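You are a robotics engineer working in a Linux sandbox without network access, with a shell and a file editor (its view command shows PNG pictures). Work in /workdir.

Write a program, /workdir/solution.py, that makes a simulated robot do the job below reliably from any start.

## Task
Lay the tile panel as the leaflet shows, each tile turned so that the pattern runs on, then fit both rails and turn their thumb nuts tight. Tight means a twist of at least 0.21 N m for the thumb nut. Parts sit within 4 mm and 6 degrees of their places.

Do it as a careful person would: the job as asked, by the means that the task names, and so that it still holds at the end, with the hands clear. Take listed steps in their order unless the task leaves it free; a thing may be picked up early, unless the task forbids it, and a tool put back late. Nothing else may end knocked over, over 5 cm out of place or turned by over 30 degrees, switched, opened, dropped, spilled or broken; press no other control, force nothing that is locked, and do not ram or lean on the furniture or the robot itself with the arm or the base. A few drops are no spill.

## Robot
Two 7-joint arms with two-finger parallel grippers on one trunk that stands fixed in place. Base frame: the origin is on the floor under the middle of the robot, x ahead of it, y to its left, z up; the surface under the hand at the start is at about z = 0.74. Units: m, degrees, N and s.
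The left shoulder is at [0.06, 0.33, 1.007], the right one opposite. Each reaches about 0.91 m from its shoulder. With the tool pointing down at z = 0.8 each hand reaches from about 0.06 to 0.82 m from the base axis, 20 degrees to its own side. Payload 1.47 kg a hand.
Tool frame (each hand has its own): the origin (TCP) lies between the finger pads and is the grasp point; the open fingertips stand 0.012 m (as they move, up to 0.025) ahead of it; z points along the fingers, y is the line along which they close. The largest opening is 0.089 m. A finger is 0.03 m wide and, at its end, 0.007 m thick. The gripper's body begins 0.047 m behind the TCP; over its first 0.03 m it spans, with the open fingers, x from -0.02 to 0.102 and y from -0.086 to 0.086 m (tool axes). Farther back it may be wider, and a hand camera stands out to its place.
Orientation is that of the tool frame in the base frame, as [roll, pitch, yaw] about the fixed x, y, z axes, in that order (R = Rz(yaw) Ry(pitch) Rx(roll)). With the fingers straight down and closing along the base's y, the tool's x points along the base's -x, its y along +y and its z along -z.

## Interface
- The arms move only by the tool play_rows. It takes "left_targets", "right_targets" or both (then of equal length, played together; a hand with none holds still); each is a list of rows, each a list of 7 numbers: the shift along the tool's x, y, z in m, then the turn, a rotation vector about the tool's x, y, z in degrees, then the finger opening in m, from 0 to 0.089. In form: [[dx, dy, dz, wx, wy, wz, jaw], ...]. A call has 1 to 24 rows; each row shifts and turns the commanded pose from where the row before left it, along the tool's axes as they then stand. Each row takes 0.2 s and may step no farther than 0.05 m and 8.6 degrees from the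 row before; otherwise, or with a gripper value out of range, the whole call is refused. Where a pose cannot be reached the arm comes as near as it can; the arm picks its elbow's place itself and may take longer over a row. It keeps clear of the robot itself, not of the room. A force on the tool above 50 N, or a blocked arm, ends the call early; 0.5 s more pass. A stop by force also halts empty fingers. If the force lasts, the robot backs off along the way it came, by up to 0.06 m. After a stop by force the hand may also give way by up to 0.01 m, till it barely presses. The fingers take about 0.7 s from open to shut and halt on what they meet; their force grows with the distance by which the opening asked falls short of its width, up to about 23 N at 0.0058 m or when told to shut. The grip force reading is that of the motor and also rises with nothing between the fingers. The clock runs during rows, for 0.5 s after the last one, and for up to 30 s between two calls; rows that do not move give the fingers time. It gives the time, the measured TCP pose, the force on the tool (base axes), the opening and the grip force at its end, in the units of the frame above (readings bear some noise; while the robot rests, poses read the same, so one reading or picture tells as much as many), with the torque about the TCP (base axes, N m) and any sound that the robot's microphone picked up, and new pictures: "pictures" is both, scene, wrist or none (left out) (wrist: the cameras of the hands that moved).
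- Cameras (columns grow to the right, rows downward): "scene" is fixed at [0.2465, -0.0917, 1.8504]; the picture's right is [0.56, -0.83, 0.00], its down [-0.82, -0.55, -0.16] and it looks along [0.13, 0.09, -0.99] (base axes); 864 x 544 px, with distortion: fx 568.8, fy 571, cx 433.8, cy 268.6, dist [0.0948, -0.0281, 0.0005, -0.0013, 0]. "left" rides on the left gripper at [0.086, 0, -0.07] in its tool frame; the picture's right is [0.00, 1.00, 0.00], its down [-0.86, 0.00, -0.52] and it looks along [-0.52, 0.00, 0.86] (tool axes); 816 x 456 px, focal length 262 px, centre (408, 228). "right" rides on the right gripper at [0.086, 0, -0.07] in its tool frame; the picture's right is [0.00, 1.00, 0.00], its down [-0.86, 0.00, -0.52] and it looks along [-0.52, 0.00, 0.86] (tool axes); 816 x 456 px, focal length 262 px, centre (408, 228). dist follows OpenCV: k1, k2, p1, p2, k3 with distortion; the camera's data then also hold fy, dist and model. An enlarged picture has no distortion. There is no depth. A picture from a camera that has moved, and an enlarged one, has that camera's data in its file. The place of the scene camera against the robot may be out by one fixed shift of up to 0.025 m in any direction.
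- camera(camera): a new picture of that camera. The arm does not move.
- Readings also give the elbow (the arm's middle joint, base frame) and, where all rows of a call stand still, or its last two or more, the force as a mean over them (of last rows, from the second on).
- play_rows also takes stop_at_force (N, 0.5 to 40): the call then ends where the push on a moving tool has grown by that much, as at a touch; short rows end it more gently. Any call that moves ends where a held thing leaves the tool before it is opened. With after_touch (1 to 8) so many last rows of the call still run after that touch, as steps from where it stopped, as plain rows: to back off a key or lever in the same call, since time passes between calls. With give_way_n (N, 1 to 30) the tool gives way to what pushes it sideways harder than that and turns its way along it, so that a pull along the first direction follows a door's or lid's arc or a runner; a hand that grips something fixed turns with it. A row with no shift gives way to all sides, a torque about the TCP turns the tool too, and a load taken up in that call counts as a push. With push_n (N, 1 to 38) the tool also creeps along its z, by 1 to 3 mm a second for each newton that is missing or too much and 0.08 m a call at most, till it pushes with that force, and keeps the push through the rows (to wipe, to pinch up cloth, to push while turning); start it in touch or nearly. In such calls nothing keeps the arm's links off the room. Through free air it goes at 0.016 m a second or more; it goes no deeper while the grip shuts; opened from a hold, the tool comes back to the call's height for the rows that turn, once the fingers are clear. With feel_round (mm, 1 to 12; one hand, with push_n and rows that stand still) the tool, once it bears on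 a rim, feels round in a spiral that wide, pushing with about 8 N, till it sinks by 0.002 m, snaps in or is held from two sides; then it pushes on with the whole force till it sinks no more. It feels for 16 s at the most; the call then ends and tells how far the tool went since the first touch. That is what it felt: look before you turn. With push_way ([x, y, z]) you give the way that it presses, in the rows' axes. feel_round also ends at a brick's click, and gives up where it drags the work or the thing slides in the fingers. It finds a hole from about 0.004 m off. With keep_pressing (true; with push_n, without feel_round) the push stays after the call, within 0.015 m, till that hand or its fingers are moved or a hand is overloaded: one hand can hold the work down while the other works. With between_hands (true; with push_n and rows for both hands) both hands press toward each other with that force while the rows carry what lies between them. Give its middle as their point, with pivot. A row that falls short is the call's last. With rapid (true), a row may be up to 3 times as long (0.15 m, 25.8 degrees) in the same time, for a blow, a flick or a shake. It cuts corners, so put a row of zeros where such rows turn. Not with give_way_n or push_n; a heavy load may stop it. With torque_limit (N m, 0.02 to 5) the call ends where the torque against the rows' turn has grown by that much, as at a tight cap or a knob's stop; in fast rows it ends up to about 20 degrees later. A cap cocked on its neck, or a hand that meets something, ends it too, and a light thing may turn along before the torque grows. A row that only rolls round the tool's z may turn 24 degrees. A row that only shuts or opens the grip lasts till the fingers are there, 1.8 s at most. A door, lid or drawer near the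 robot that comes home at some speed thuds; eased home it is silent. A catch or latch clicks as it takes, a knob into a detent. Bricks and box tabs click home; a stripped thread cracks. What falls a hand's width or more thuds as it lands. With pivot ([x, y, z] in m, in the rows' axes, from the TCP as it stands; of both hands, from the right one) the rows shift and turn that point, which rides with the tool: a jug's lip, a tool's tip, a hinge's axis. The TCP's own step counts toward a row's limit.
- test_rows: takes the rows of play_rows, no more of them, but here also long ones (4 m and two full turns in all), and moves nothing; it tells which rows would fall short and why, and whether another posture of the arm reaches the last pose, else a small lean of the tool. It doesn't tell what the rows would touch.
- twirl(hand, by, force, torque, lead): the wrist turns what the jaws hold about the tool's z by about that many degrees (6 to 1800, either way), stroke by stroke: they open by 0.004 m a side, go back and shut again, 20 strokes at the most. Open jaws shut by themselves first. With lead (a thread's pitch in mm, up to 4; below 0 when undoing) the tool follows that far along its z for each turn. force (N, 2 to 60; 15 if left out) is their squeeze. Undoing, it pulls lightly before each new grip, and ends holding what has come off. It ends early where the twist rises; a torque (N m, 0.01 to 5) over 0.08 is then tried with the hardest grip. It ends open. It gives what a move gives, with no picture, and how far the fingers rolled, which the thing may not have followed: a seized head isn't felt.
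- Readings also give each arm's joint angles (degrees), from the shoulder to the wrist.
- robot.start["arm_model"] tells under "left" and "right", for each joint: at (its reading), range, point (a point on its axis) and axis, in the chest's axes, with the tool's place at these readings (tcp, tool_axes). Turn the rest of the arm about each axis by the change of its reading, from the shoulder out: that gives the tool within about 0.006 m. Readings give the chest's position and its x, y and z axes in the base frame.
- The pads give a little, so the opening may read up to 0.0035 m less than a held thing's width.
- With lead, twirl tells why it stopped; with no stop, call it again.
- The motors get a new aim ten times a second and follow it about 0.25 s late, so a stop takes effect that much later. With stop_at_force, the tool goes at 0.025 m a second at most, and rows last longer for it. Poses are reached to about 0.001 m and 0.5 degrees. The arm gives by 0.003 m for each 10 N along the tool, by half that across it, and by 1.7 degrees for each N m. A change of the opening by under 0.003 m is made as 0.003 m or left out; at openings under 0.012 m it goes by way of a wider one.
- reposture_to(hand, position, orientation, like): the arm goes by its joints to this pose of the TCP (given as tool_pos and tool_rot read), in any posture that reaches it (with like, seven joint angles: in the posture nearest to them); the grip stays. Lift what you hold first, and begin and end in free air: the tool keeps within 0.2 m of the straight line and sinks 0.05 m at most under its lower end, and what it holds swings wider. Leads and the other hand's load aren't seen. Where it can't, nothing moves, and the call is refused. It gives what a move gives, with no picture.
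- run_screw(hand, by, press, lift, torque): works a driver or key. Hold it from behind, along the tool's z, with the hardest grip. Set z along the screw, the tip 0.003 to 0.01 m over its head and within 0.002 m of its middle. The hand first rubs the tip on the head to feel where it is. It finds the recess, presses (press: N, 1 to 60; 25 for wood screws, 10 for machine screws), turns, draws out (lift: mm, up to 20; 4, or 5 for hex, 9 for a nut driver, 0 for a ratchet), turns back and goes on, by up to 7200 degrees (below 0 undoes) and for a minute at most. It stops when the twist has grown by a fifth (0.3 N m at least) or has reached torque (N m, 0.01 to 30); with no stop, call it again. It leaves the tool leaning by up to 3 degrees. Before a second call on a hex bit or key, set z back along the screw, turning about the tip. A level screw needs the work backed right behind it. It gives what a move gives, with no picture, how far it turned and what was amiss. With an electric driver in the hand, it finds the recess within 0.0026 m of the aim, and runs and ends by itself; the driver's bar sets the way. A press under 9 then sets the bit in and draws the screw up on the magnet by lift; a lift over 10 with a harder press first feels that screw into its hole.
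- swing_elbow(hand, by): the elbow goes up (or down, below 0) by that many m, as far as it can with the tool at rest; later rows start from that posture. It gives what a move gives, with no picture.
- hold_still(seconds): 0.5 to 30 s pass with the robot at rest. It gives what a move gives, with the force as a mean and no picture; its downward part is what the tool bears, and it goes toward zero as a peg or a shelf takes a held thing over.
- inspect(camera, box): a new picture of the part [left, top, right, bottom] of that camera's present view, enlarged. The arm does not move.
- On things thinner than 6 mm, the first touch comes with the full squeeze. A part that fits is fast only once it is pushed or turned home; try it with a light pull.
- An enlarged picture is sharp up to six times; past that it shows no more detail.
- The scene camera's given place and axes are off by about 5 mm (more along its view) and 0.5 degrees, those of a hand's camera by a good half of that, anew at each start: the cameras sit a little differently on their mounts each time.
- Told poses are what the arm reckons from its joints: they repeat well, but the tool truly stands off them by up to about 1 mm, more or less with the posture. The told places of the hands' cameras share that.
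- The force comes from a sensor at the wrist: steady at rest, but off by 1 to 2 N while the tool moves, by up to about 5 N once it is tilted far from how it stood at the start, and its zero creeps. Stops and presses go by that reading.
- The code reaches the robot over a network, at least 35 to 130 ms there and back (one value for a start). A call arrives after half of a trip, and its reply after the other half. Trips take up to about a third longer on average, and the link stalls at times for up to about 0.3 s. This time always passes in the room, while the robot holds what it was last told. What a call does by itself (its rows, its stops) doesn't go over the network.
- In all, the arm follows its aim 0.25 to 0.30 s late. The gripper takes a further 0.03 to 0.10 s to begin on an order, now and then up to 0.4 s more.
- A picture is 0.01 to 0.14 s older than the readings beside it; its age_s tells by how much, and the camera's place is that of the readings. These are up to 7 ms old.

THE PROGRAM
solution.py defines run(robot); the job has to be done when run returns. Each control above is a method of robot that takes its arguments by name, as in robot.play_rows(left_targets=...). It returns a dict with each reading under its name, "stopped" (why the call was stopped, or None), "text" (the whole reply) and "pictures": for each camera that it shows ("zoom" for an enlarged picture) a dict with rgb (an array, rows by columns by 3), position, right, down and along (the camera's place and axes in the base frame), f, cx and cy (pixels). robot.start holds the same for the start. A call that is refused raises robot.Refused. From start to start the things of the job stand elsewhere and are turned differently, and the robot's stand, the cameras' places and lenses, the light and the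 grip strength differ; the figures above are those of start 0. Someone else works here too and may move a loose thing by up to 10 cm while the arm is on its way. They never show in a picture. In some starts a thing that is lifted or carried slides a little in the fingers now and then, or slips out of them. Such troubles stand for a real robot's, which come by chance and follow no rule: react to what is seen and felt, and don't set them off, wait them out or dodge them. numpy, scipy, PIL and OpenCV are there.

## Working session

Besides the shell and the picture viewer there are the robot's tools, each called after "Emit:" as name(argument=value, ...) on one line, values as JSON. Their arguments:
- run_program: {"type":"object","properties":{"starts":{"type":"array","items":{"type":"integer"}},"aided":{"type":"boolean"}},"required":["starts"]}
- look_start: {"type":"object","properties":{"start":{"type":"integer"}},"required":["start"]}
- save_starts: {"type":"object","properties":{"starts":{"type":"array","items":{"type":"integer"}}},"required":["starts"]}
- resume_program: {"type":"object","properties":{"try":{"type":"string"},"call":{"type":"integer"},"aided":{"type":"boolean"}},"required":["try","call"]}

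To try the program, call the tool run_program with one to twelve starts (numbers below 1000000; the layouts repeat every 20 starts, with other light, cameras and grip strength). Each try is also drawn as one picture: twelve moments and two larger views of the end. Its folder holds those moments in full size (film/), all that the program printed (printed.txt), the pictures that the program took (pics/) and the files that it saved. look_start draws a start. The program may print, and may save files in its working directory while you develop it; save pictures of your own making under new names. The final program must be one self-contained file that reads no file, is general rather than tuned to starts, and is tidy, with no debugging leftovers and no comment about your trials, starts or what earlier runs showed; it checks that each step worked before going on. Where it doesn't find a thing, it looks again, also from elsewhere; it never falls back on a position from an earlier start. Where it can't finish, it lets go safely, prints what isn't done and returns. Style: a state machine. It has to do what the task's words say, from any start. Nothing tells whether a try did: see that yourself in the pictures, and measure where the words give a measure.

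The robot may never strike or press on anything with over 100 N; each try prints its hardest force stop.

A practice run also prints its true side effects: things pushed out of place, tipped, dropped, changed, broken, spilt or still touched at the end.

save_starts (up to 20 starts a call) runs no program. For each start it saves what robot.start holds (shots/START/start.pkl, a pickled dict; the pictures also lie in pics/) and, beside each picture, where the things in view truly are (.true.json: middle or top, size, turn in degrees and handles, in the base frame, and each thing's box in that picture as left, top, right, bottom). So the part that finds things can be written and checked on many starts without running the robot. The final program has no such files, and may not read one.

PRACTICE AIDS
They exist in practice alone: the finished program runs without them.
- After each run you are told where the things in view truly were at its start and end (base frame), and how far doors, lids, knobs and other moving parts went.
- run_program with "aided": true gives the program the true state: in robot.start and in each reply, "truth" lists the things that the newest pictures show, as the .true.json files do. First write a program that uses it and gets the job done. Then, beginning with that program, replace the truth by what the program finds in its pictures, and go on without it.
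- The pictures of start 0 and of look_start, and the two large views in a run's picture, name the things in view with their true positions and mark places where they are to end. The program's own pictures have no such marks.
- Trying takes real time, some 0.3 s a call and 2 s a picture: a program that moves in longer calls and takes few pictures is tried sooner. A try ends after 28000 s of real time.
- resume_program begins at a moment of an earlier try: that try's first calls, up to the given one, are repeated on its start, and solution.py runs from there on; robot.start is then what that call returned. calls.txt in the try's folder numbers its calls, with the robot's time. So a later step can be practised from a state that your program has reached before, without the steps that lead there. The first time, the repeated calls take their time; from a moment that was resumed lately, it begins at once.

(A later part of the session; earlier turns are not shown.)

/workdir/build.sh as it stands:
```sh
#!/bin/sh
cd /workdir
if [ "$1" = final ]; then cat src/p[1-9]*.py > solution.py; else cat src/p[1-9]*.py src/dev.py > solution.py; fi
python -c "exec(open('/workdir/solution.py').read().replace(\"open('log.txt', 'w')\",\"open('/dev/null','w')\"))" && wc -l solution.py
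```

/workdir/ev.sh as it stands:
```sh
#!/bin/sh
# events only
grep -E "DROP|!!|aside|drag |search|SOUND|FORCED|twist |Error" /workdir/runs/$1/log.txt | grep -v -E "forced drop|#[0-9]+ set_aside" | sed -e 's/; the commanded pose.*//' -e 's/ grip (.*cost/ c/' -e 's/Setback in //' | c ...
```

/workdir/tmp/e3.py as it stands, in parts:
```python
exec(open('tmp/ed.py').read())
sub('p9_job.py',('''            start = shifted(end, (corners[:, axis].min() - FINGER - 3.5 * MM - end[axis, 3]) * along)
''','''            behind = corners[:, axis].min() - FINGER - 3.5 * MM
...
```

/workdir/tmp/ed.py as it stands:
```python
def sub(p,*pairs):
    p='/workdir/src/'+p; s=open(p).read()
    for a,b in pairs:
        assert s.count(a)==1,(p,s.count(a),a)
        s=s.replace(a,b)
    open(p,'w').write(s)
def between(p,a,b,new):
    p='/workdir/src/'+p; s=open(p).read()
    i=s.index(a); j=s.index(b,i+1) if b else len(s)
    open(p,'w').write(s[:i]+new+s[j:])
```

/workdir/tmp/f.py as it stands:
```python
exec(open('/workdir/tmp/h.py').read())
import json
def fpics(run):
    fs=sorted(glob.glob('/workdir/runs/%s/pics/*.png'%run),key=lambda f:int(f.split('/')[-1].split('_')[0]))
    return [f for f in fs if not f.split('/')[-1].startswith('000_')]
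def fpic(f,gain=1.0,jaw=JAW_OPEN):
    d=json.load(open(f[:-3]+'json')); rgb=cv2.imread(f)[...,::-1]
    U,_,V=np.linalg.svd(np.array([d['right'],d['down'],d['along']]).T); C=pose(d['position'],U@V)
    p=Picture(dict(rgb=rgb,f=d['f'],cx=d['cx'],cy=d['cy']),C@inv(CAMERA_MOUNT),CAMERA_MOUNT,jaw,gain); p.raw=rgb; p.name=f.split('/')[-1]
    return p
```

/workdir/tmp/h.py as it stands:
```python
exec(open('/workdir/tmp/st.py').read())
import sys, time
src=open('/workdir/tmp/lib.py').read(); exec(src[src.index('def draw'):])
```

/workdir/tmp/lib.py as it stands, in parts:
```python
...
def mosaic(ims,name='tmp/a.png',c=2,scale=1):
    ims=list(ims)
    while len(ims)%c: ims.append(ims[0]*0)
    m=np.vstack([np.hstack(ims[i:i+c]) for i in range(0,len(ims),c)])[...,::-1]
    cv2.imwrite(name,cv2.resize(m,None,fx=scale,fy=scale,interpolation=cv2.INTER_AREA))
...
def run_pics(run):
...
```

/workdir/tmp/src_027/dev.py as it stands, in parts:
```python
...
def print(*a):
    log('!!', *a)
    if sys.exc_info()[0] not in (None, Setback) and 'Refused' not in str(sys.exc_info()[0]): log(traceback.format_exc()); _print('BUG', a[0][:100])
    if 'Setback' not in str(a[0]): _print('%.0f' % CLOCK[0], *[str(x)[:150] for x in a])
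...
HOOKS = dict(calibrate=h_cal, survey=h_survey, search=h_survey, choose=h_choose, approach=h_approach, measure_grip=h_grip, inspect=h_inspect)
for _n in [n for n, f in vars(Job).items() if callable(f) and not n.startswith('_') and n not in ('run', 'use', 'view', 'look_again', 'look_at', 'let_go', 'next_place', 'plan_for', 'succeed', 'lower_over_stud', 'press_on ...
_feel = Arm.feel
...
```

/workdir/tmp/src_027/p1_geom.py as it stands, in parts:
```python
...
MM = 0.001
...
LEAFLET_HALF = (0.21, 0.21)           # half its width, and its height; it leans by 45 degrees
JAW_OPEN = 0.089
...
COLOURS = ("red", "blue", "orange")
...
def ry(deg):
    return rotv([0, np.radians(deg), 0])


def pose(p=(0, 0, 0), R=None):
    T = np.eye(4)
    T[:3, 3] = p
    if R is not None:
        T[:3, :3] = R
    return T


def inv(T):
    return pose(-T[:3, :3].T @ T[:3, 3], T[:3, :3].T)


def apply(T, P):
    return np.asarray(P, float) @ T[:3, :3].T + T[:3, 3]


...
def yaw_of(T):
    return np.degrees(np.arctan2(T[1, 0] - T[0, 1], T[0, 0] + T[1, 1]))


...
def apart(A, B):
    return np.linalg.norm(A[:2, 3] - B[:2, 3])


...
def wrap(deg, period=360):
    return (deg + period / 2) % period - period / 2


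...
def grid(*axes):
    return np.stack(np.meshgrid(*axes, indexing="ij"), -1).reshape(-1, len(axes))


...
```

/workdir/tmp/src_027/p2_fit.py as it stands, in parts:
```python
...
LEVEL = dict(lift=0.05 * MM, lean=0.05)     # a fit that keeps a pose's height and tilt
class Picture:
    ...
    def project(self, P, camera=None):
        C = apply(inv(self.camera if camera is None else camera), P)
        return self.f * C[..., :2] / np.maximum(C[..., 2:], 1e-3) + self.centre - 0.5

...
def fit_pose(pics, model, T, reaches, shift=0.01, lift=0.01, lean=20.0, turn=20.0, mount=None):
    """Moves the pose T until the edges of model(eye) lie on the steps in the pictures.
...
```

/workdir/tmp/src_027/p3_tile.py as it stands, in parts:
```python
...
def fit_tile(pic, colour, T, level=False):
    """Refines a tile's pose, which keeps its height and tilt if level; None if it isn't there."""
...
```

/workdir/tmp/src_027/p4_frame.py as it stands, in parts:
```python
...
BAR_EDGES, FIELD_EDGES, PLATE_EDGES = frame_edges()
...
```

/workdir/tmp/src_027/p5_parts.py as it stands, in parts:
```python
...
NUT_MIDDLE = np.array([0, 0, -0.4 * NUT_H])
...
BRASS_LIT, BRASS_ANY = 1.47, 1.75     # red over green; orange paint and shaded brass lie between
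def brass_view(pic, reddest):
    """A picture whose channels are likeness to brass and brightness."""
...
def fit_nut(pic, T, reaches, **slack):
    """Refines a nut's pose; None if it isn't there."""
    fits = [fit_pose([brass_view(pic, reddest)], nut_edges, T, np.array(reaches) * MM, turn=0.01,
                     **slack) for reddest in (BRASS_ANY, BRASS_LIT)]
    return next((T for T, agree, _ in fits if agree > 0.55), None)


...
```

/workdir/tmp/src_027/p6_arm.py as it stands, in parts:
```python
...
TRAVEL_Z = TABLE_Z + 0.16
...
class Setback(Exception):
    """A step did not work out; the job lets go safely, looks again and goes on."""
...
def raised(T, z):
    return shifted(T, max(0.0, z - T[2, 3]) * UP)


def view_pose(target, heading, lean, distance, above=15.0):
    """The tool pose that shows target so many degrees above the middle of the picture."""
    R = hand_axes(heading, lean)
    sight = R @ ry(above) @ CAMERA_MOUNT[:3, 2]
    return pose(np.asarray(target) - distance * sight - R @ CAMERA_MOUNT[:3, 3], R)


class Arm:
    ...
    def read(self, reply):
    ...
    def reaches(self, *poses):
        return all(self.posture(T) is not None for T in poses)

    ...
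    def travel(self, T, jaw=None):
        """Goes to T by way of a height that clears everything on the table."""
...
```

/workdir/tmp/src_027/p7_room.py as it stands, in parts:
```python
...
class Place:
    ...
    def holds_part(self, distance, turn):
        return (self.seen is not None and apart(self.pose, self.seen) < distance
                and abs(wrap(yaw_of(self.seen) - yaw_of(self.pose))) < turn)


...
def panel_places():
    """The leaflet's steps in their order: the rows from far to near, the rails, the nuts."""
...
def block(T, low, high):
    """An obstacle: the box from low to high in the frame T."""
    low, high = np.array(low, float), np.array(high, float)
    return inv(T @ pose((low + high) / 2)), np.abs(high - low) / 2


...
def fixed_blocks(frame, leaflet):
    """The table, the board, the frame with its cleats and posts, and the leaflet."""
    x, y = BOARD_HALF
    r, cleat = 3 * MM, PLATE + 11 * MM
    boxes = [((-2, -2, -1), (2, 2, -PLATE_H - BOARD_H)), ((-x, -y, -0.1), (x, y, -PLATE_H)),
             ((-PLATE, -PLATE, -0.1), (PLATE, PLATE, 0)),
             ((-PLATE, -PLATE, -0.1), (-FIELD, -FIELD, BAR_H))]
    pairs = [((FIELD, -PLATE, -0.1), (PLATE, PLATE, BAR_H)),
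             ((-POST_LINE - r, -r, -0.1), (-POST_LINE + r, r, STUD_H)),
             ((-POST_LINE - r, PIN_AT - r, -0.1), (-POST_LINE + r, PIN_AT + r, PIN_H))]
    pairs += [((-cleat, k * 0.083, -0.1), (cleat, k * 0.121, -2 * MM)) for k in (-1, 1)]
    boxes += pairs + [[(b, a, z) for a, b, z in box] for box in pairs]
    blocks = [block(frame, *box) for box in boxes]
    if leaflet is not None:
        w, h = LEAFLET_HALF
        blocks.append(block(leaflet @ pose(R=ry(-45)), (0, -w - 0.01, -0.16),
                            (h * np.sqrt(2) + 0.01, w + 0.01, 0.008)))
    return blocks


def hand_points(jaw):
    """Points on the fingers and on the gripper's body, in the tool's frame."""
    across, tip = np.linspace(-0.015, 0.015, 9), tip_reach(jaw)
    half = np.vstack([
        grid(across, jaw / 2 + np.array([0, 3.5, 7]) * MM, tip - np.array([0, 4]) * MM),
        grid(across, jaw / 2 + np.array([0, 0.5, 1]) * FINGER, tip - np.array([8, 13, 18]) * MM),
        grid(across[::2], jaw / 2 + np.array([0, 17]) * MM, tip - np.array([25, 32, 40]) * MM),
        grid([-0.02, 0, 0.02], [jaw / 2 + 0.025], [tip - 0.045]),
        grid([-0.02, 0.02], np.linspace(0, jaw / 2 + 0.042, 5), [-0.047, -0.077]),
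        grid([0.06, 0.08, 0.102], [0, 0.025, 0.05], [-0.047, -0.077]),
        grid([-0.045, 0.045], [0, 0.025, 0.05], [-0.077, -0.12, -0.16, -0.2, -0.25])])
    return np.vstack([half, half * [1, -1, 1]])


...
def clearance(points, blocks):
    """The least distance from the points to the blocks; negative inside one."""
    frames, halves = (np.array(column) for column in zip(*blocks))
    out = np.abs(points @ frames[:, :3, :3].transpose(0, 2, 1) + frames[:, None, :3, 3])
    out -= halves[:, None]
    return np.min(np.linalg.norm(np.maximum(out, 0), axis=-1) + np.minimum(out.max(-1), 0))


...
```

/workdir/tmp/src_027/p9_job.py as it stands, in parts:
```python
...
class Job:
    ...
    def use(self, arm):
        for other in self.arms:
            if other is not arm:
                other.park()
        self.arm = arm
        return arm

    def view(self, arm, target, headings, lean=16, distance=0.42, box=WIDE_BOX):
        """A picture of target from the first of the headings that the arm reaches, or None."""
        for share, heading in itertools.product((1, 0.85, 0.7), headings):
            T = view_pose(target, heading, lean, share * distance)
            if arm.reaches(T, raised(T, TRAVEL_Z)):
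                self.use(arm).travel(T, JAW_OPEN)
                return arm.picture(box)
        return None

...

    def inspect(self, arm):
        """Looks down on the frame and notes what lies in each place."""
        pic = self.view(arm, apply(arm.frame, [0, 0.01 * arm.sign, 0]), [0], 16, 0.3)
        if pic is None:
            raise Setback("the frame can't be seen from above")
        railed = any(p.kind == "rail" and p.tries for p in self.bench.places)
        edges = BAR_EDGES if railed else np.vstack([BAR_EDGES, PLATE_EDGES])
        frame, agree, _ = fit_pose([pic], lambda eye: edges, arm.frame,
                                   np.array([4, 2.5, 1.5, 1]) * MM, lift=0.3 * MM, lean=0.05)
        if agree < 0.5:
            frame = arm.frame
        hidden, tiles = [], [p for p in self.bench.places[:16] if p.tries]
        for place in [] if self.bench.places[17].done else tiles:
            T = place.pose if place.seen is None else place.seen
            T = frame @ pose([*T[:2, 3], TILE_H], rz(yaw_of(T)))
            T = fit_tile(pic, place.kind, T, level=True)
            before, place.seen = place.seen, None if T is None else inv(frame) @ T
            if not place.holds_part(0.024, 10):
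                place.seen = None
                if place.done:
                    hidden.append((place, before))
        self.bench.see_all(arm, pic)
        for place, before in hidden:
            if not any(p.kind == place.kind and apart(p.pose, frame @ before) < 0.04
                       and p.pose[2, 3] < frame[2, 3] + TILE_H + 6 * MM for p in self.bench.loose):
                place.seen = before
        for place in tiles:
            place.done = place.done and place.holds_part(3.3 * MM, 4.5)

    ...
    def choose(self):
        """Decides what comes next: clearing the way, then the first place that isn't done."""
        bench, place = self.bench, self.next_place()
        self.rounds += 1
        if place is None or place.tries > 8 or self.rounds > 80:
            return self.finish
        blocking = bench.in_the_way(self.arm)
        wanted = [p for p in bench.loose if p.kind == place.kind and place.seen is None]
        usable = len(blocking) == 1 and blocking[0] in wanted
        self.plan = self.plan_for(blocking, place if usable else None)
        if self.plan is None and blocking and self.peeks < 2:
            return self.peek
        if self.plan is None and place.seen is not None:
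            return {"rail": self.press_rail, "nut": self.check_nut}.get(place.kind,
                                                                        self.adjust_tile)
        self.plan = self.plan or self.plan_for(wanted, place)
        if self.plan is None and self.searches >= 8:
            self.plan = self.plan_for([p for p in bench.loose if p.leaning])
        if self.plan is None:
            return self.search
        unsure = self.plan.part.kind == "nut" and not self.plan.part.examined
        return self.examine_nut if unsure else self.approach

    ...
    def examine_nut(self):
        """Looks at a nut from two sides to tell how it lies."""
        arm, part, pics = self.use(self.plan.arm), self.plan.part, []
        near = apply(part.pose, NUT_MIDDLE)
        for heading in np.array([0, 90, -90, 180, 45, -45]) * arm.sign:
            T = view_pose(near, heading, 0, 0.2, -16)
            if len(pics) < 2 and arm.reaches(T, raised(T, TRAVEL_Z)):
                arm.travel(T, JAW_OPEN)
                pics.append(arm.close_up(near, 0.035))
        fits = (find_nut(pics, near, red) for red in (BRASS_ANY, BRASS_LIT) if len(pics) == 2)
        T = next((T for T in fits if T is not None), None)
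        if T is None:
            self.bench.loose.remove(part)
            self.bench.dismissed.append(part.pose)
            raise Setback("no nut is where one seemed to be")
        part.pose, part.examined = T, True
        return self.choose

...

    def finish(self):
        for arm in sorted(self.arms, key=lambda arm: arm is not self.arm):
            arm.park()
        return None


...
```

View /workdir/tmp/a.png

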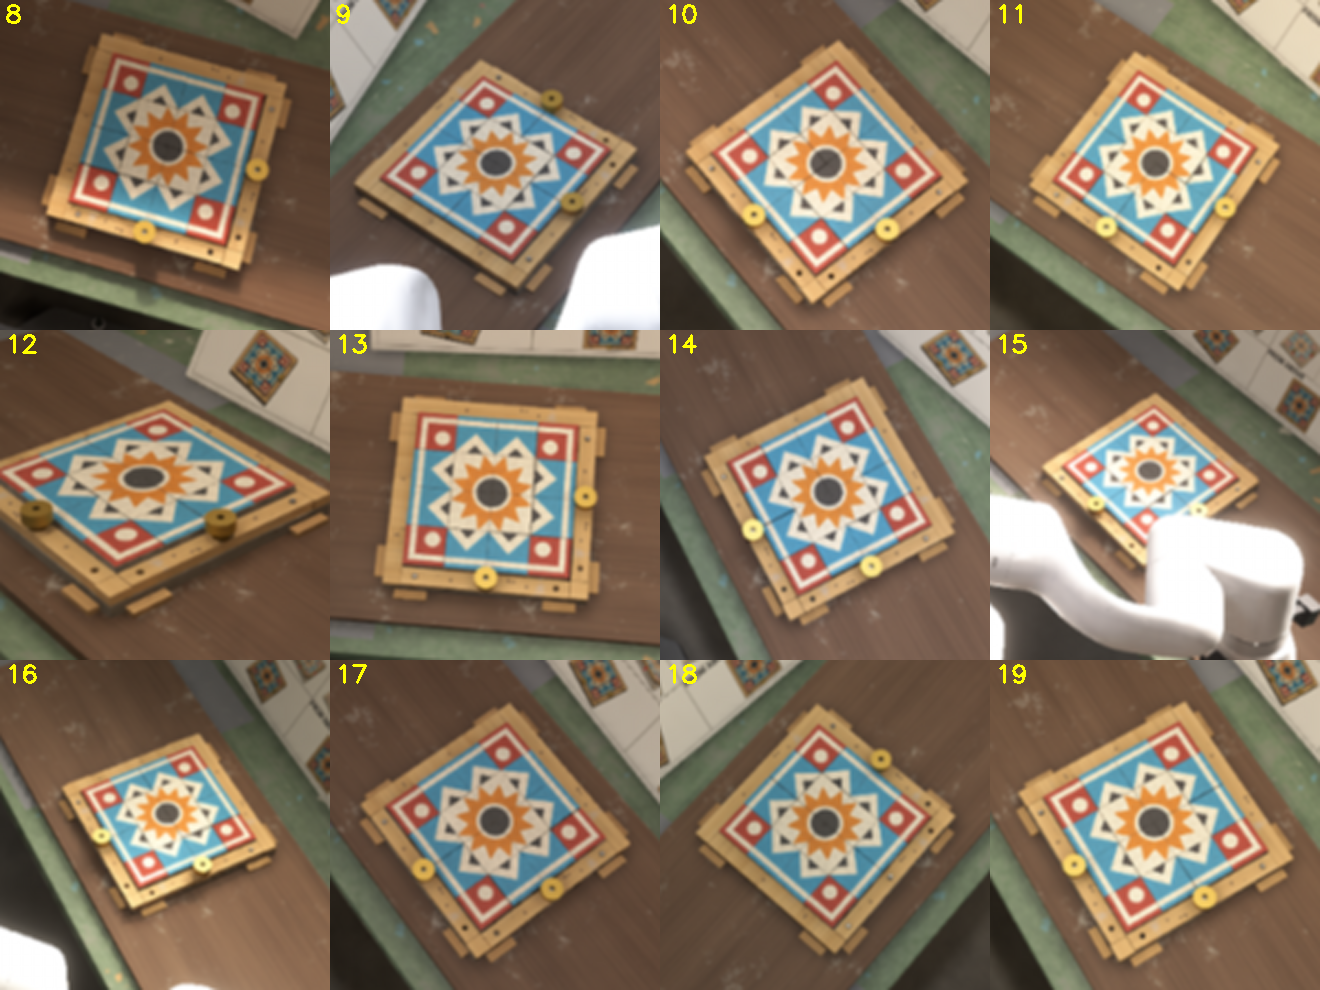

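```bash
cd /workdir && cat > tmp/e4.py <<'EOF'
exec(open('tmp/ed.py').read())
between('p7_room.py','    blocks = [block(frame, *box) for box in boxes]','def hand_points','''    return [block(frame, *box) for box in boxes] + leaflet_blocks(leaflet)


def leaflet_blocks(leaflet):
    w, h = LEAFLET_HALF
    low, high = (0, -w - 0.01, -0.16), (h * np.sqrt(2) + 0.01, w + 0.01, 0.008)
    return [] if leaflet is None else [block(leaflet @ pose(R=ry(-45)), low, high)]


''')
sub('p9_job.py',('''    def view(self, arm, target''','''    def stand_at(self, arm, T):
        """Brings the open hand to T if it reaches there clear of the leaflet; tells whether."""
        blocks = leaflet_blocks(self.bench.leaflet)
        if not arm.reaches(T, raised(T, TRAVEL_Z)) or blocks and clearance(
                apply(T, hand_points(JAW_OPEN)), blocks) < 0.01:
            return False
        self.use(arm).travel(T, JAW_OPEN)
        return True

    def view(self, arm, target'''),
('''            T = view_pose(target, heading, lean, share * distance)
            if arm.reaches(T, raised(T, TRAVEL_Z)):
                self.use(arm).travel(T, JAW_OPEN)
''','''            if self.stand_at(arm, view_pose(target, heading, lean, share * distance)):
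'''),
('''        arm, part, pics = self.use(self.plan.arm), self.plan.part, []
        near = apply(part.pose, NUT_MIDDLE)
        for heading in np.array([0, 90, -90, 180, 45, -45]) * arm.sign:
            T = view_pose(near, heading, 0, 0.2, -16)
            if len(pics) < 2 and arm.reaches(T, raised(T, TRAVEL_Z)):
                arm.travel(T, JAW_OPEN)
''','''        arm, part, pics = self.plan.arm, self.plan.part, []
        near = apply(part.pose, NUT_MIDDLE)
        for above, heading in grid((-16, 15), (0, 90, -90, 180, 45, -45, -135, 135)):
            T = view_pose(near, heading * arm.sign, 0, 0.2, above)
            if len(pics) < 2 and self.stand_at(arm, T):
'''),
('''        if place is None or place.tries > 8 or self.rounds > 80:
            return self.finish
''','''        if place is None:
            return self.review
        if place.tries > 8 or self.rounds > 80:
            return self.finish
'''),
('''        pic = self.view(arm, apply(arm.frame, [0, 0.01 * arm.sign, 0]), [0], 16, 0.3)
        if pic is None:
            raise Setback("the frame can't be seen from above")
        railed = any(p.kind == "rail" and p.tries for p in self.bench.places)
        edges = BAR_EDGES if railed else np.vstack([BAR_EDGES, PLATE_EDGES])
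        frame, agree, _ = fit_pose([pic], lambda eye: edges, arm.frame,
                                   np.array([4, 2.5, 1.5, 1]) * MM, lift=0.3 * MM, lean=0.05)
        if agree < 0.5:
            frame = arm.frame
''','''        pic, frame = self.view_frame(arm)
'''),
('''    def inspect(self, arm):
''','''    def view_frame(self, arm):
        """A picture from above the frame, and the frame's pose as that picture has it."""
        pic = self.view(arm, apply(arm.frame, [0, 0.01 * arm.sign, 0]), [0], 16, 0.3)
        if pic is None:
            raise Setback("the frame can't be seen from above")
        railed = any(p.kind == "rail" and p.tries for p in self.bench.places)
        edges = BAR_EDGES if railed else np.vstack([BAR_EDGES, PLATE_EDGES])
        frame, agree, _ = fit_pose([pic], lambda eye: edges, arm.frame,
                                   np.array([4, 2.5, 1.5, 1]) * MM, lift=0.3 * MM, lean=0.05)
        return pic, frame if agree > 0.5 else arm.frame

    def inspect(self, arm):
'''),
('''    def finish(self):
''','''    def review(self):
        """Looks over the finished panel and tells which parts it doesn't see in their places."""
        pic, frame = self.view_frame(self.arm)
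        for place in self.bench.places:
            T = frame @ place.pose
            if place.kind in COLOURS:
                T = fit_tile(pic, place.kind, T, level=True)
            elif place.kind == "nut":
                T = fit_nut(pic, T, (3, 2, 1.5, 1.4), **LEVEL)
            place.seen = None if T is None else inv(frame) @ T
            if not place.holds_part(4 * MM, 6):
                print(f"Not confirmed by the last look: {place.name}.")
        return self.finish

    def finish(self):
'''))
EOF
python tmp/e4.py && sed -i "s/'use', 'view', /'use', 'view', 'stand_at', 'view_frame', /" src/dev.py && ./build.sh && cat > tmp/c26.py <<'EOF'
exec(open('/workdir/tmp/f.py').read())
# review-like test on pictures that show a fitted nut from the inspect pose
for run,n in (('025_start81',734),('025_start81',806),('024_start82',741)):
    M,get=run_pics(run); m=min([m for m in M if m['n']>=n],key=lambda m:m['n']); pic=get(m['n']); F=m['frame']
    F,ag,_=fit_pose([pic],lambda eye:BAR_EDGES,F,np.array([4,2.5,1.5,1])*MM,lift=.3*MM,lean=.05)
    out=[]
    for pl in panel_places():
        T=F@pl.pose
        if pl.kind=='rail': continue
        T=fit_tile(pic,pl.kind,T,level=True) if pl.kind in COLOURS else fit_nut(pic,T,(3,2,1.5,1.4),**LEVEL)
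        out.append('-' if T is None else '%.1f'%(apart(inv(F)@T,pl.pose)*1e3))
    print(run,m['n'],' '.join(out))
EOF
python tmp/c26.py
```

```text
2260 solution.py
025_start81 734 0.4 0.7 0.7 0.7 0.2 0.1 - 1.0 0.4 0.3 0.4 0.4 0.5 0.2 0.4 0.5 0.5 -
025_start81 806 0.4 0.7 0.8 0.9 0.1 0.1 - 1.1 0.3 0.2 0.4 0.4 0.4 0.1 0.4 0.4 0.7 -
024_start82 745 - - - - 0.4 0.8 1.3 0.5 0.5 0.3 0.5 0.7 0.4 0.1 0.2 0.2 0.7 -
```

```bash
cd /workdir && python - <<'EOF'
exec(open('tmp/ed.py').read())
between('p9_job.py','    def review(self):','    def finish(self):','''    def review(self):
        """Looks over the finished panel and names tiles and nuts that it misses in their places."""
        pic, frame = self.view_frame(self.arm)
        for place in (place for place in self.bench.places if place.kind != "rail"):
            T = frame @ place.pose
            T = (fit_nut(pic, T, (3, 2, 1.5, 1.4), **LEVEL) if place.kind == "nut"
                 else fit_tile(pic, place.kind, T, level=True))
            place.seen = None if T is None else inv(frame) @ T
            if not place.holds_part(4 * MM, 6):
                print(f"Not confirmed by the last look: {place.name}.")
        return self.finish

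''')
EOF
./build.sh
```

```text
2258 solution.py
```

Emit:
run_program(starts=[11,12,13,15,18,108,109,110], aided=true)

```text
start 11: the program ran to its end; ended at 1565 s after 832 calls; force stops 0; side effects: none; picture: runs/028_start11/film.png
truly, at the start (base frame, m): little red tile middle [0.323, 0.311, 0.76], turned 159.0 degrees; little blue tile middle [0.336, 0.441, 0.755], turned 72.0 degrees; little blue tile middle [0.356, 0.195, 0.76], turned -3.0 degrees; little red tile middle [0.344, -0.188, 0.76], turned 111.0 degrees; little blue tile middle [0.356, -0.283, 0.76], turned -92.0 degrees; little orange tile middle [0.388, -0.365, 0.76], turned 79.0 degrees; little orange tile middle [0.462, 0.195, 0.76], turned -159.0 degrees; little blue tile middle [0.438, -0.283, 0.76], turned 88.0 degrees; little blue tile middle [0.666, 0.319, 0.755], turned -167.0 degrees; little orange tile middle [0.52, -0.283, 0.76], turned 88.0 degrees; little orange tile middle [0.541, -0.172, 0.76], turned 39.0 degrees; little blue tile middle [0.567, 0.362, 0.76], turned 138.0 degrees; little red tile middle [0.569, 0.219, 0.76], turned 73.0 degrees; little blue tile middle [0.438, 0.371, 0.76], turned 88.0 degrees; little blue tile middle [0.437, -0.18, 0.76], turned -20.0 degrees; little red tile middle [0.49, -0.392, 0.76], turned -159.0 degrees
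truly, at the end (base frame, m): little red tile middle [0.554, 0.077, 0.772], turned -90.0 degrees; little blue tile middle [0.553, 0.027, 0.772], turned -90.0 degrees; little blue tile middle [0.502, 0.076, 0.772], turned 0.0 degrees; little red tile middle [0.553, -0.074, 0.772], turned -180.0 degrees; little blue tile middle [0.553, -0.023, 0.772], turned -90.0 degrees; little orange tile middle [0.503, 0.026, 0.772], turned -90.0 degrees; little orange tile middle [0.452, 0.026, 0.772], turned 0.0 degrees; little blue tile middle [0.503, -0.075, 0.772], turned -180.0 degrees; little blue tile middle [0.402, -0.025, 0.772], turned 90.0 degrees; little orange tile middle [0.503, -0.024, 0.772], turned -180.0 degrees; little orange tile middle [0.452, -0.025, 0.772], turned 89.0 degrees; little blue tile middle [0.402, 0.026, 0.772], turned 90.0 degrees; little red tile middle [0.402, 0.077, 0.772], turned 0.0 degrees; little blue tile middle [0.452, 0.076, 0.772], turned 0.0 degrees; little blue tile middle [0.452, -0.075, 0.772], turned 180.0 degrees; little red tile middle [0.402, -0.075, 0.772], turned 90.0 degrees
1561 Not confirmed by the last look: the near nut.
1565 The panel is laid and fastened.

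start 12: the program ran to its end; ended at 1435 s after 718 calls; force stops 0; side effects: none; picture: runs/028_start12/film.png
truly, at the start (base frame, m): little red tile middle [0.356, 0.421, 0.76], turned -89.0 degrees; little blue tile middle [0.438, 0.333, 0.76], turned -178.0 degrees; little blue tile middle [0.378, 0.24, 0.76], turned -72.0 degrees; little red tile middle [0.356, -0.145, 0.76], turned 1.0 degrees; little blue tile middle [0.513, -0.254, 0.76], turned 61.0 degrees; little orange tile middle [0.345, -0.359, 0.76], turned 178.0 degrees; little orange tile middle [0.316, 0.511, 0.748], turned -31.0 degrees; little blue tile middle [0.438, -0.233, 0.76], turned 88.0 degrees; little blue tile middle [0.469, 0.257, 0.76], turned 60.0 degrees; little orange tile middle [0.669, -0.287, 0.754], turned -95.0 degrees; little orange tile middle [0.535, -0.165, 0.76], turned -135.0 degrees; little blue tile middle [0.52, 0.333, 0.76], turned -94.0 degrees; little red tile middle [0.487, 0.503, 0.748], turned 3.0 degrees; little blue tile middle [0.354, 0.333, 0.76], turned 153.0 degrees; little blue tile middle [0.438, -0.145, 0.76], turned -90.0 degrees; little red tile middle [0.438, -0.321, 0.76], turned -93.0 degrees
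truly, at the end (base frame, m): little red tile middle [0.403, -0.025, 0.772], turned 90.0 degrees; little blue tile middle [0.504, 0.127, 0.772], turned 0.0 degrees; little blue tile middle [0.554, 0.026, 0.772], turned -90.0 degrees; little red tile middle [0.554, -0.024, 0.772], turned 180.0 degrees; little blue tile middle [0.403, 0.026, 0.772], turned 90.0 degrees; little orange tile middle [0.504, 0.026, 0.772], turned 180.0 degrees; little orange tile middle [0.504, 0.077, 0.772], turned -90.0 degrees; little blue tile middle [0.504, -0.025, 0.772], turned 180.0 degrees; little blue tile middle [0.454, 0.127, 0.772], turned 0.0 degrees; little orange tile middle [0.454, 0.026, 0.772], turned 90.0 degrees; little orange tile middle [0.454, 0.076, 0.772], turned 0.0 degrees; little blue tile middle [0.403, 0.076, 0.772], turned 90.0 degrees; little red tile middle [0.555, 0.127, 0.772], turned -90.0 degrees; little blue tile middle [0.554, 0.077, 0.772], turned -90.0 degrees; little blue tile middle [0.454, -0.024, 0.772], turned 180.0 degrees; little red tile middle [0.404, 0.127, 0.772], turned 0.0 degrees
1430 Not confirmed by the last look: the near nut.
1435 The panel is laid and fastened.

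start 13: the program ran to its end; ended at 1380 s after 721 calls; force stops 0; side effects: none; picture: runs/028_start13/film.png
truly, at the start (base frame, m): little red tile middle [0.306, 0.421, 0.76], turned -89.0 degrees; little blue tile middle [0.459, 0.474, 0.759], turned 102.0 degrees; little blue tile middle [0.315, 0.257, 0.76], turned -163.0 degrees; little red tile middle [0.282, -0.155, 0.76], turned -160.0 degrees; little blue tile middle [0.306, -0.233, 0.76], turned -92.0 degrees; little orange tile middle [0.266, -0.364, 0.76], turned -46.0 degrees; little orange tile middle [0.615, 0.373, 0.755], turned 81.0 degrees; little blue tile middle [0.388, -0.233, 0.76], turned 88.0 degrees; little blue tile middle [0.494, 0.247, 0.76], turned -5.0 degrees; little orange tile middle [0.615, -0.252, 0.755], turned 13.0 degrees; little orange tile middle [0.445, -0.141, 0.76], turned -145.0 degrees; little blue tile middle [0.486, 0.356, 0.76], turned -146.0 degrees; little red tile middle [0.313, 0.346, 0.76], turned 95.0 degrees; little blue tile middle [0.359, 0.499, 0.754], turned 42.0 degrees; little blue tile middle [0.257, -0.07, 0.758], turned 179.0 degrees; little red tile middle [0.461, -0.263, 0.76], turned -77.0 degrees
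truly, at the end (base frame, m): little red tile middle [0.504, 0.127, 0.772], turned -90.0 degrees; little blue tile middle [0.353, 0.027, 0.772], turned 90.0 degrees; little blue tile middle [0.504, 0.077, 0.772], turned -90.0 degrees; little red tile middle [0.503, -0.025, 0.772], turned -180.0 degrees; little blue tile middle [0.504, 0.027, 0.772], turned -90.0 degrees; little orange tile middle [0.403, 0.026, 0.772], turned 90.0 degrees; little orange tile middle [0.453, 0.026, 0.772], turned 180.0 degrees; little blue tile middle [0.453, -0.025, 0.772], turned 180.0 degrees; little blue tile middle [0.353, 0.077, 0.772], turned 90.0 degrees; little orange tile middle [0.403, 0.076, 0.772], turned 0.0 degrees; little orange tile middle [0.454, 0.077, 0.772], turned -90.0 degrees; little blue tile middle [0.403, 0.127, 0.772], turned 0.0 degrees; little red tile middle [0.353, 0.127, 0.772], turned 0.0 degrees; little blue tile middle [0.453, 0.127, 0.772], turned 0.0 degrees; little blue tile middle [0.403, -0.024, 0.772], turned 180.0 degrees; little red tile middle [0.352, -0.024, 0.772], turned 90.0 degrees
1376 Not confirmed by the last look: the right nut.
1376 Not confirmed by the last look: the near nut.
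1380 The panel is laid and fastened.

start 15: the program ran to its end; ended at 1528 s after 785 calls; force stops 0; side effects: none; picture: runs/028_start15/film.png
truly, at the start (base frame, m): little red tile middle [0.409, 0.287, 0.759], turned 41.0 degrees; little blue tile middle [0.583, 0.204, 0.76], turned 48.0 degrees; little blue tile middle [0.403, 0.102, 0.757], turned 176.0 degrees; little red tile middle [0.537, -0.286, 0.76], turned 52.0 degrees; little blue tile middle [0.598, -0.381, 0.76], turned 148.0 degrees; little orange tile middle [0.759, -0.406, 0.755], turned -96.0 degrees; little orange tile middle [0.491, 0.101, 0.76], turned -102.0 degrees; little blue tile middle [0.428, -0.5, 0.76], turned -105.0 degrees; little blue tile middle [0.593, 0.362, 0.748], turned -27.0 degrees; little orange tile middle [0.675, -0.537, 0.756], turned 49.0 degrees; little orange tile middle [0.633, -0.291, 0.76], turned 151.0 degrees; little blue tile middle [0.62, 0.113, 0.76], turned 30.0 degrees; little red tile middle [0.456, 0.183, 0.76], turned 179.0 degrees; little blue tile middle [0.494, 0.331, 0.757], turned -142.0 degrees; little blue tile middle [0.455, -0.374, 0.76], turned 105.0 degrees; little red tile middle [0.538, -0.471, 0.76], turned -93.0 degrees
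truly, at the end (base frame, m): little red tile middle [0.654, -0.023, 0.772], turned -90.0 degrees; little blue tile middle [0.503, -0.074, 0.772], turned 90.0 degrees; little blue tile middle [0.603, -0.174, 0.772], turned 180.0 degrees; little red tile middle [0.653, -0.175, 0.772], turned 180.0 degrees; little blue tile middle [0.604, -0.023, 0.772], turned -1.0 degrees; little orange tile middle [0.554, -0.124, 0.772], turned 90.0 degrees; little orange tile middle [0.604, -0.124, 0.772], turned 180.0 degrees; little blue tile middle [0.654, -0.123, 0.772], turned -90.0 degrees; little blue tile middle [0.553, -0.175, 0.772], turned 180.0 degrees; little orange tile middle [0.554, -0.074, 0.772], turned 0.0 degrees; little orange tile middle [0.604, -0.073, 0.772], turned -91.0 degrees; little blue tile middle [0.503, -0.124, 0.772], turned 90.0 degrees; little red tile middle [0.503, -0.023, 0.772], turned 0.0 degrees; little blue tile middle [0.554, -0.024, 0.772], turned -1.0 degrees; little blue tile middle [0.654, -0.073, 0.772], turned -90.0 degrees; little red tile middle [0.502, -0.175, 0.772], turned 90.0 degrees
1528 The panel is laid and fastened.

start 18: the program ran to its end; ended at 1415 s after 731 calls; force stops 0; side effects: none; picture: runs/028_start18/film.png
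truly, at the start (base frame, m): little red tile middle [0.546, 0.398, 0.76], turned 131.0 degrees; little blue tile middle [0.627, 0.362, 0.76], turned 111.0 degrees; little blue tile middle [0.402, 0.193, 0.757], turned -108.0 degrees; little red tile middle [0.467, -0.239, 0.76], turned 2.0 degrees; little blue tile middle [0.554, -0.352, 0.76], turned 107.0 degrees; little orange tile middle [0.401, -0.417, 0.756], turned -96.0 degrees; little orange tile middle [0.483, 0.171, 0.76], turned 115.0 degrees; little blue tile middle [0.538, -0.283, 0.76], turned 88.0 degrees; little blue tile middle [0.62, 0.195, 0.76], turned -3.0 degrees; little orange tile middle [0.642, -0.314, 0.76], turned 109.0 degrees; little orange tile middle [0.62, -0.195, 0.76], turned 178.0 degrees; little blue tile middle [0.535, 0.276, 0.76], turned 96.0 degrees; little red tile middle [0.648, 0.444, 0.755], turned 28.0 degrees; little blue tile middle [0.444, 0.287, 0.76], turned 114.0 degrees; little blue tile middle [0.538, -0.195, 0.76], turned -90.0 degrees; little red tile middle [0.604, -0.441, 0.755], turned 157.0 degrees
truly, at the end (base frame, m): little red tile middle [0.653, 0.077, 0.772], turned -90.0 degrees; little blue tile middle [0.503, 0.026, 0.772], turned 91.0 degrees; little blue tile middle [0.603, 0.076, 0.772], turned 0.0 degrees; little red tile middle [0.655, -0.075, 0.772], turned 180.0 degrees; little blue tile middle [0.604, -0.075, 0.772], turned -180.0 degrees; little orange tile middle [0.604, -0.024, 0.772], turned -180.0 degrees; little orange tile middle [0.604, 0.026, 0.772], turned -90.0 degrees; little blue tile middle [0.654, -0.023, 0.772], turned -90.0 degrees; little blue tile middle [0.503, -0.025, 0.772], turned 90.0 degrees; little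 orange tile middle [0.554, -0.025, 0.772], turned 91.0 degrees; little orange tile middle [0.554, 0.026, 0.772], turned 0.0 degrees; little blue tile middle [0.553, 0.076, 0.772], turned 0.0 degrees; little red tile middle [0.503, 0.076, 0.772], turned 1.0 degrees; little blue tile middle [0.654, 0.027, 0.772], turned -90.0 degrees; little blue tile middle [0.554, -0.076, 0.772], turned -180.0 degrees; little red tile middle [0.504, -0.075, 0.772], turned 90.0 degrees
1411 Not confirmed by the last look: the near nut.
1415 The panel is laid and fastened.

start 108: the program ran to its end; ended at 1671 s after 825 calls; force stops 0; side effects: none; picture: runs/028_start108/film.png
truly, at the start (base frame, m): little red tile middle [0.486, 0.314, 0.76], turned -145.0 degrees; little blue tile middle [0.377, 0.226, 0.76], turned 126.0 degrees; little blue tile middle [0.306, 0.145, 0.76], turned -3.0 degrees; little red tile middle [0.268, -0.237, 0.76], turned -19.0 degrees; little blue tile middle [0.306, -0.333, 0.76], turned -92.0 degrees; little orange tile middle [0.28, -0.413, 0.76], turned 113.0 degrees; little orange tile middle [0.388, 0.145, 0.76], turned -92.0 degrees; little blue tile middle [0.388, -0.333, 0.76], turned 88.0 degrees; little blue tile middle [0.47, 0.145, 0.76], turned -3.0 degrees; little orange tile middle [0.47, -0.333, 0.76], turned 88.0 degrees; little orange tile middle [0.47, -0.245, 0.76], turned 178.0 degrees; little blue tile middle [0.445, 0.405, 0.748], turned 118.0 degrees; little red tile middle [0.272, 0.248, 0.76], turned -107.0 degrees; little blue tile middle [0.408, 0.313, 0.76], turned 84.0 degrees; little blue tile middle [0.388, -0.245, 0.76], turned -90.0 degrees; little red tile middle [0.406, -0.46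, 0.76], turned -27.0 degrees
truly, at the end (base frame, m): little red tile middle [0.353, 0.026, 0.772], turned 0.0 degrees; little blue tile middle [0.403, 0.026, 0.772], turned 0.0 degrees; little blue tile middle [0.454, 0.026, 0.772], turned 0.0 degrees; little red tile middle [0.353, -0.126, 0.772], turned 90.0 degrees; little blue tile middle [0.455, -0.125, 0.772], turned 180.0 degrees; little orange tile middle [0.404, -0.075, 0.772], turned 90.0 degrees; little orange tile middle [0.404, -0.025, 0.772], turned 0.0 degrees; little blue tile middle [0.504, -0.024, 0.772], turned -90.0 degrees; little blue tile middle [0.353, -0.024, 0.772], turned 90.0 degrees; little orange tile middle [0.454, -0.024, 0.772], turned -90.0 degrees; little orange tile middle [0.455, -0.074, 0.772], turned -180.0 degrees; little blue tile middle [0.354, -0.075, 0.772], turned 90.0 degrees; little red tile middle [0.505, -0.125, 0.772], turned 180.0 degrees; little blue tile middle [0.404, -0.125, 0.772], turned -180.0 degrees; little blue tile middle [0.505, -0.074, 0.772], turned -90.0 degrees; little red tile middle [0.504, 0.026, 0.772], turned -90.0 degrees
1671 Not done: the near nut

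start 109: the program ran to its end; ended at 1328 s after 674 calls; force stops 0; side effects: none; picture: runs/028_start109/film.png
truly, at the start (base frame, m): little red tile middle [0.591, 0.49, 0.754], turned -92.0 degrees; little blue tile middle [0.517, 0.412, 0.76], turned -8.0 degrees; little blue tile middle [0.406, 0.245, 0.76], turned -3.0 degrees; little red tile middle [0.406, -0.145, 0.76], turned 1.0 degrees; little blue tile middle [0.383, -0.24, 0.76], turned 66.0 degrees; little orange tile middle [0.355, -0.315, 0.757], turned 90.0 degrees; little orange tile middle [0.488, 0.245, 0.76], turned -92.0 degrees; little blue tile middle [0.488, -0.233, 0.76], turned 88.0 degrees; little blue tile middle [0.595, 0.241, 0.76], turned -39.0 degrees; little orange tile middle [0.57, -0.233, 0.76], turned 88.0 degrees; little orange tile middle [0.57, -0.145, 0.76], turned 178.0 degrees; little blue tile middle [0.57, 0.333, 0.76], turned -94.0 degrees; little red tile middle [0.39, 0.331, 0.76], turned 169.0 degrees; little blue tile middle [0.497, 0.503, 0.748], turned 73.0 degrees; little blue tile middle [0.488, -0.145, 0.76], turned -90.0 degrees; little red tile middle [0.438, -0.335, 0.76], turned 14.0 degrees
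truly, at the end (base frame, m): little red tile middle [0.453, 0.126, 0.772], turned 1.0 degrees; little blue tile middle [0.605, 0.026, 0.772], turned -90.0 degrees; little blue tile middle [0.604, 0.077, 0.772], turned -90.0 degrees; little red tile middle [0.453, -0.026, 0.772], turned 90.0 degrees; little blue tile middle [0.555, -0.024, 0.772], turned 180.0 degrees; little orange tile middle [0.504, 0.025, 0.772], turned 90.0 degrees; little orange tile middle [0.554, 0.076, 0.772], turned -90.0 degrees; little blue tile middle [0.504, -0.025, 0.772], turned 180.0 degrees; little blue tile middle [0.453, 0.075, 0.772], turned 90.0 degrees; little orange tile middle [0.554, 0.026, 0.772], turned -180.0 degrees; little orange tile middle [0.503, 0.075, 0.772], turned 0.0 degrees; little blue tile middle [0.503, 0.126, 0.772], turned 0.0 degrees; little red tile middle [0.604, 0.127, 0.772], turned -90.0 degrees; little blue tile middle [0.553, 0.126, 0.772], turned 0.0 degrees; little blue tile middle [0.453, 0.025, 0.772], turned 90.0 degrees; little red tile middle [0.605, -0.024, 0.772], turned -180.0 degrees
1328 The panel is laid and fastened.

start 110: the program ran to its end; ended at 1369 s after 710 calls; force stops 0; side effects: none; picture: runs/028_start110/film.png
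truly, at the start (base frame, m): little red tile middle [0.371, 0.357, 0.76], turned 55.0 degrees; little blue tile middle [0.485, 0.202, 0.76], turned -92.0 degrees; little blue tile middle [0.406, 0.145, 0.76], turned -3.0 degrees; little red tile middle [0.411, -0.214, 0.76], turned 0.0 degrees; little blue tile middle [0.408, -0.346, 0.76], turned 69.0 degrees; little orange tile middle [0.406, -0.421, 0.76], turned -91.0 degrees; little orange tile middle [0.562, 0.133, 0.76], turned 13.0 degrees; little blue tile middle [0.438, -0.491, 0.755], turned 86.0 degrees; little blue tile middle [0.666, 0.141, 0.76], turned -46.0 degrees; little orange tile middle [0.57, -0.333, 0.76], turned 88.0 degrees; little orange tile middle [0.553, -0.215, 0.76], turned -2.0 degrees; little blue tile middle [0.64, 0.39, 0.756], turned -45.0 degrees; little red tile middle [0.484, 0.404, 0.748], turned 101.0 degrees; little blue tile middle [0.379, 0.235, 0.76], turned -158.0 degrees; little blue tile middle [0.488, -0.245, 0.76], turned -90.0 degrees; little red tile middle [0.573, -0.417, 0.76], turned 30.0 degrees
truly, at the end (base frame, m): little red tile middle [0.605, 0.026, 0.772], turned -90.0 degrees; little blue tile middle [0.503, -0.126, 0.772], turned 179.0 degrees; little blue tile middle [0.504, 0.026, 0.772], turned 0.0 degrees; little red tile middle [0.604, -0.126, 0.772], turned 180.0 degrees; little blue tile middle [0.604, -0.024, 0.772], turned -90.0 degrees; little orange tile middle [0.554, -0.024, 0.772], turned -90.0 degrees; little orange tile middle [0.504, -0.075, 0.772], turned 90.0 degrees; little blue tile middle [0.604, -0.075, 0.772], turned -90.0 degrees; little blue tile middle [0.453, -0.074, 0.772], turned 90.0 degrees; little orange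 tile middle [0.504, -0.025, 0.772], turned 0.0 degrees; little orange tile middle [0.554, -0.075, 0.772], turned 179.0 degrees; little blue tile middle [0.453, -0.024, 0.772], turned 90.0 degrees; little red tile middle [0.453, 0.026, 0.772], turned 0.0 degrees; little blue tile middle [0.554, 0.026, 0.772], turned 0.0 degrees; little blue tile middle [0.554, -0.125, 0.772], turned 180.0 degrees; little red tile middle [0.453, -0.126, 0.772], turned 89.0 degrees
1364 Not confirmed by the last look: the right nut.
1368 The panel is laid and fastened.
```

```bash
cd /workdir; for s in 11 12 13 15 18 109 110; do echo "== $s"; ./ev.sh 028_start$s 110 | grep -v -E "twist|held thing|did not arrive|laid and|Not conf"; done; echo == 108; ./ev.sh 028_start108 130 | grep -v search; cat > tmp/c27.py <<'EOF'
exec(open('/workdir/tmp/f.py').read())
ims=[]
for s in (11,12,13,15,18,109,110):
    M,get=run_pics('028_start%d'%s); m=M[-1]; pic=get(m['n']); F=m['frame']
    F,ag,_=fit_pose([pic],lambda eye:BAR_EDGES,F,np.array([4,2.5,1.5,1])*MM,lift=.3*MM,lean=.05)
    out=[]
    for pl in panel_places()[18:]:
        T=F@pl.pose
        for red in (BRASS_ANY,BRASS_LIT):
            U,ag,_=fit_pose([brass_view(pic,red)],nut_edges,T,np.array((3,2,1.5,1.4))*MM,turn=.01,**LEVEL)
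            out.append('%.2f %.1f y%.0f|'%(ag,apart(U,T)*1e3,wrap(yaw_of(U)-yaw_of(T))))
        if s in (11,12,13,110):
          u=pic.project(T[:3,3])
          for im in (pic.raw,np.uint8(np.repeat(brass_view(pic,BRASS_ANY).rgb[...,:1]*2.5,3,2))):
            ims.append(cv2.resize(cv2.getRectSubPix(np.ascontiguousarray(im),(70,70),tuple(map(float,u))),(160,160)))
    print(s,*out)
mosaic(ims,'tmp/a.png',8,1)
EOF
python tmp/c27.py
```

```text
== 11
 116.9 plan right orange (540.8 -172.2 767.1 y128.9 t0.0) -> aside (537.9 -199.9 767.1 y0.0 t0.0) c 10.0 gap N
 351.1 !! lay_tile: the tile does not reach the plate
 825.4 !! lay_tile: the tile came down on something
== 12
 126.4 !! approach: the part is no longer where it was
 145.5 !! grasp: a finger came down on something
 953.9 plan left rail (652.3 432.3 752.7 y51.8 t3.6) -> drag (676.3 432.3 752.7 y51.8 t3.6) c 40.8 gap None
 963.1 #602 drag left
 967.0 !! drag: the fingers did not meet the part
== 13
 553.0 plan right blue (254.3 -71.4 772.0 y-90.1 t21.6) -> aside (427.7 -150.6 767.1 y0.0 t0.0) c 7.3 gap None
== 15
 158.5 !! adjust_tile: the left arm can't reach that pose
 163.5 !! adjust_tile: the left arm can't reach that pose
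 168.6 !! adjust_tile: the left arm can't reach that pose
 905.6 plan left nut (696.4 368.8 759.0 y0.0 t0.0) -> aside (538.6 101.0 770.5 y0.0 t0.0) c 13.5 gap None
 926.5 plan right nut (554.0 -539.4 757.2 y-90.8 t54.5) -> aside (539.7 -379.5 771.8 y1.1 t4.5) c 14.2 gap Non
1186.8 plan left nut (694.7 371.3 739.7 y94.1 t179.6) -> aside (548.4 181.0 764.8 y-119.9 t105.4) c 70.9 gap N
1267.0 !! examine_nut: no nut is where one seemed to be
1272.6 #702 search right
1290.6 plan left nut (536.6 184.7 768.4 y-0.6 t55.0) -> aside (540.3 181.0 771.6 y0.8 t10.0) c 13.9 gap None
== 18
 779.9 #502 search left
 784.0 #505 search left
 792.2 #510 search right
 799.9 #515 search left
1155.5 plan right nut (770.6 -284.1 760.0 y0.0 t0.0) -> aside (538.2 -199.7 771.5 y-90.0 t0.0) c 27.4 gap None
1177.6 plan right nut (771.3 -280.6 759.9 y149.9 t0.5) -> aside (538.2 -199.7 771.5 y180.0 t0.0) c 27.1 gap No
== 109
== 110
 114.2 plan right red (410.8 -214.2 767.3 y89.9 t0.0) -> aside (407.8 -250.3 767.3 y0.0 t0.0) c 7.3 gap None
 289.8 plan right orange (552.8 -215.8 767.3 y87.7 t0.0) -> aside (487.7 -330.4 767.3 y0.0 t0.0) c 10.3 gap No
== 108
 392.3 !! carry: the right arm did not arrive: stopped in row 5 (right hand): the held thing left the tool
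1088.7    #611 stopped: the twist at the wrist rose to the torque asked for
1099.2 #618 nut_twist right
1102.0    twist 0.3799308879782153 [-0.07, -0.24, -0.4]
1132.5 !! carry: the left arm did not arrive: stopped in row 6 (left hand): the held thing left the tool
1166.4 !! carry: the left arm did not arrive: stopped in row 5 (left hand): the held thing left the tool
1183.0 !! examine_nut: no nut is where one seemed to be
1417.5 plan left nut (454.7 85.5 770.7 y0.0 t0.0) -> drag (460.7 95.9 770.7 y0.0 t0.0) c 37.0 gap None
1439.1 !! examine_nut: no nut is where one seemed to be
1670.6 !! Not done: the near nut
11 0.52 0.6 y0| 0.53 0.6 y0| 0.67 0.5 y0| 0.67 0.5 y0|
12 0.57 0.7 y-0| 0.57 0.7 y-0| 0.51 0.6 y0| 0.51 0.6 y0|
13 0.47 0.7 y0| 0.47 0.7 y0| 0.47 0.7 y-0| 0.47 0.7 y-0|
15 0.63 0.2 y0| 0.63 0.2 y0| 0.72 0.4 y-0| 0.72 0.4 y-0|
18 0.59 0.7 y-0| 0.59 0.7 y-0| 0.49 1.0 y-0| 0.48 1.0 y0|
109 0.79 0.3 y-0| 0.79 0.3 y-0| 0.73 0.6 y-0| 0.74 0.6 y-0|
110 0.52 0.6 y0| 0.53 0.6 y0| 0.67 0.5 y0| 0.67 0.5 y0|
```

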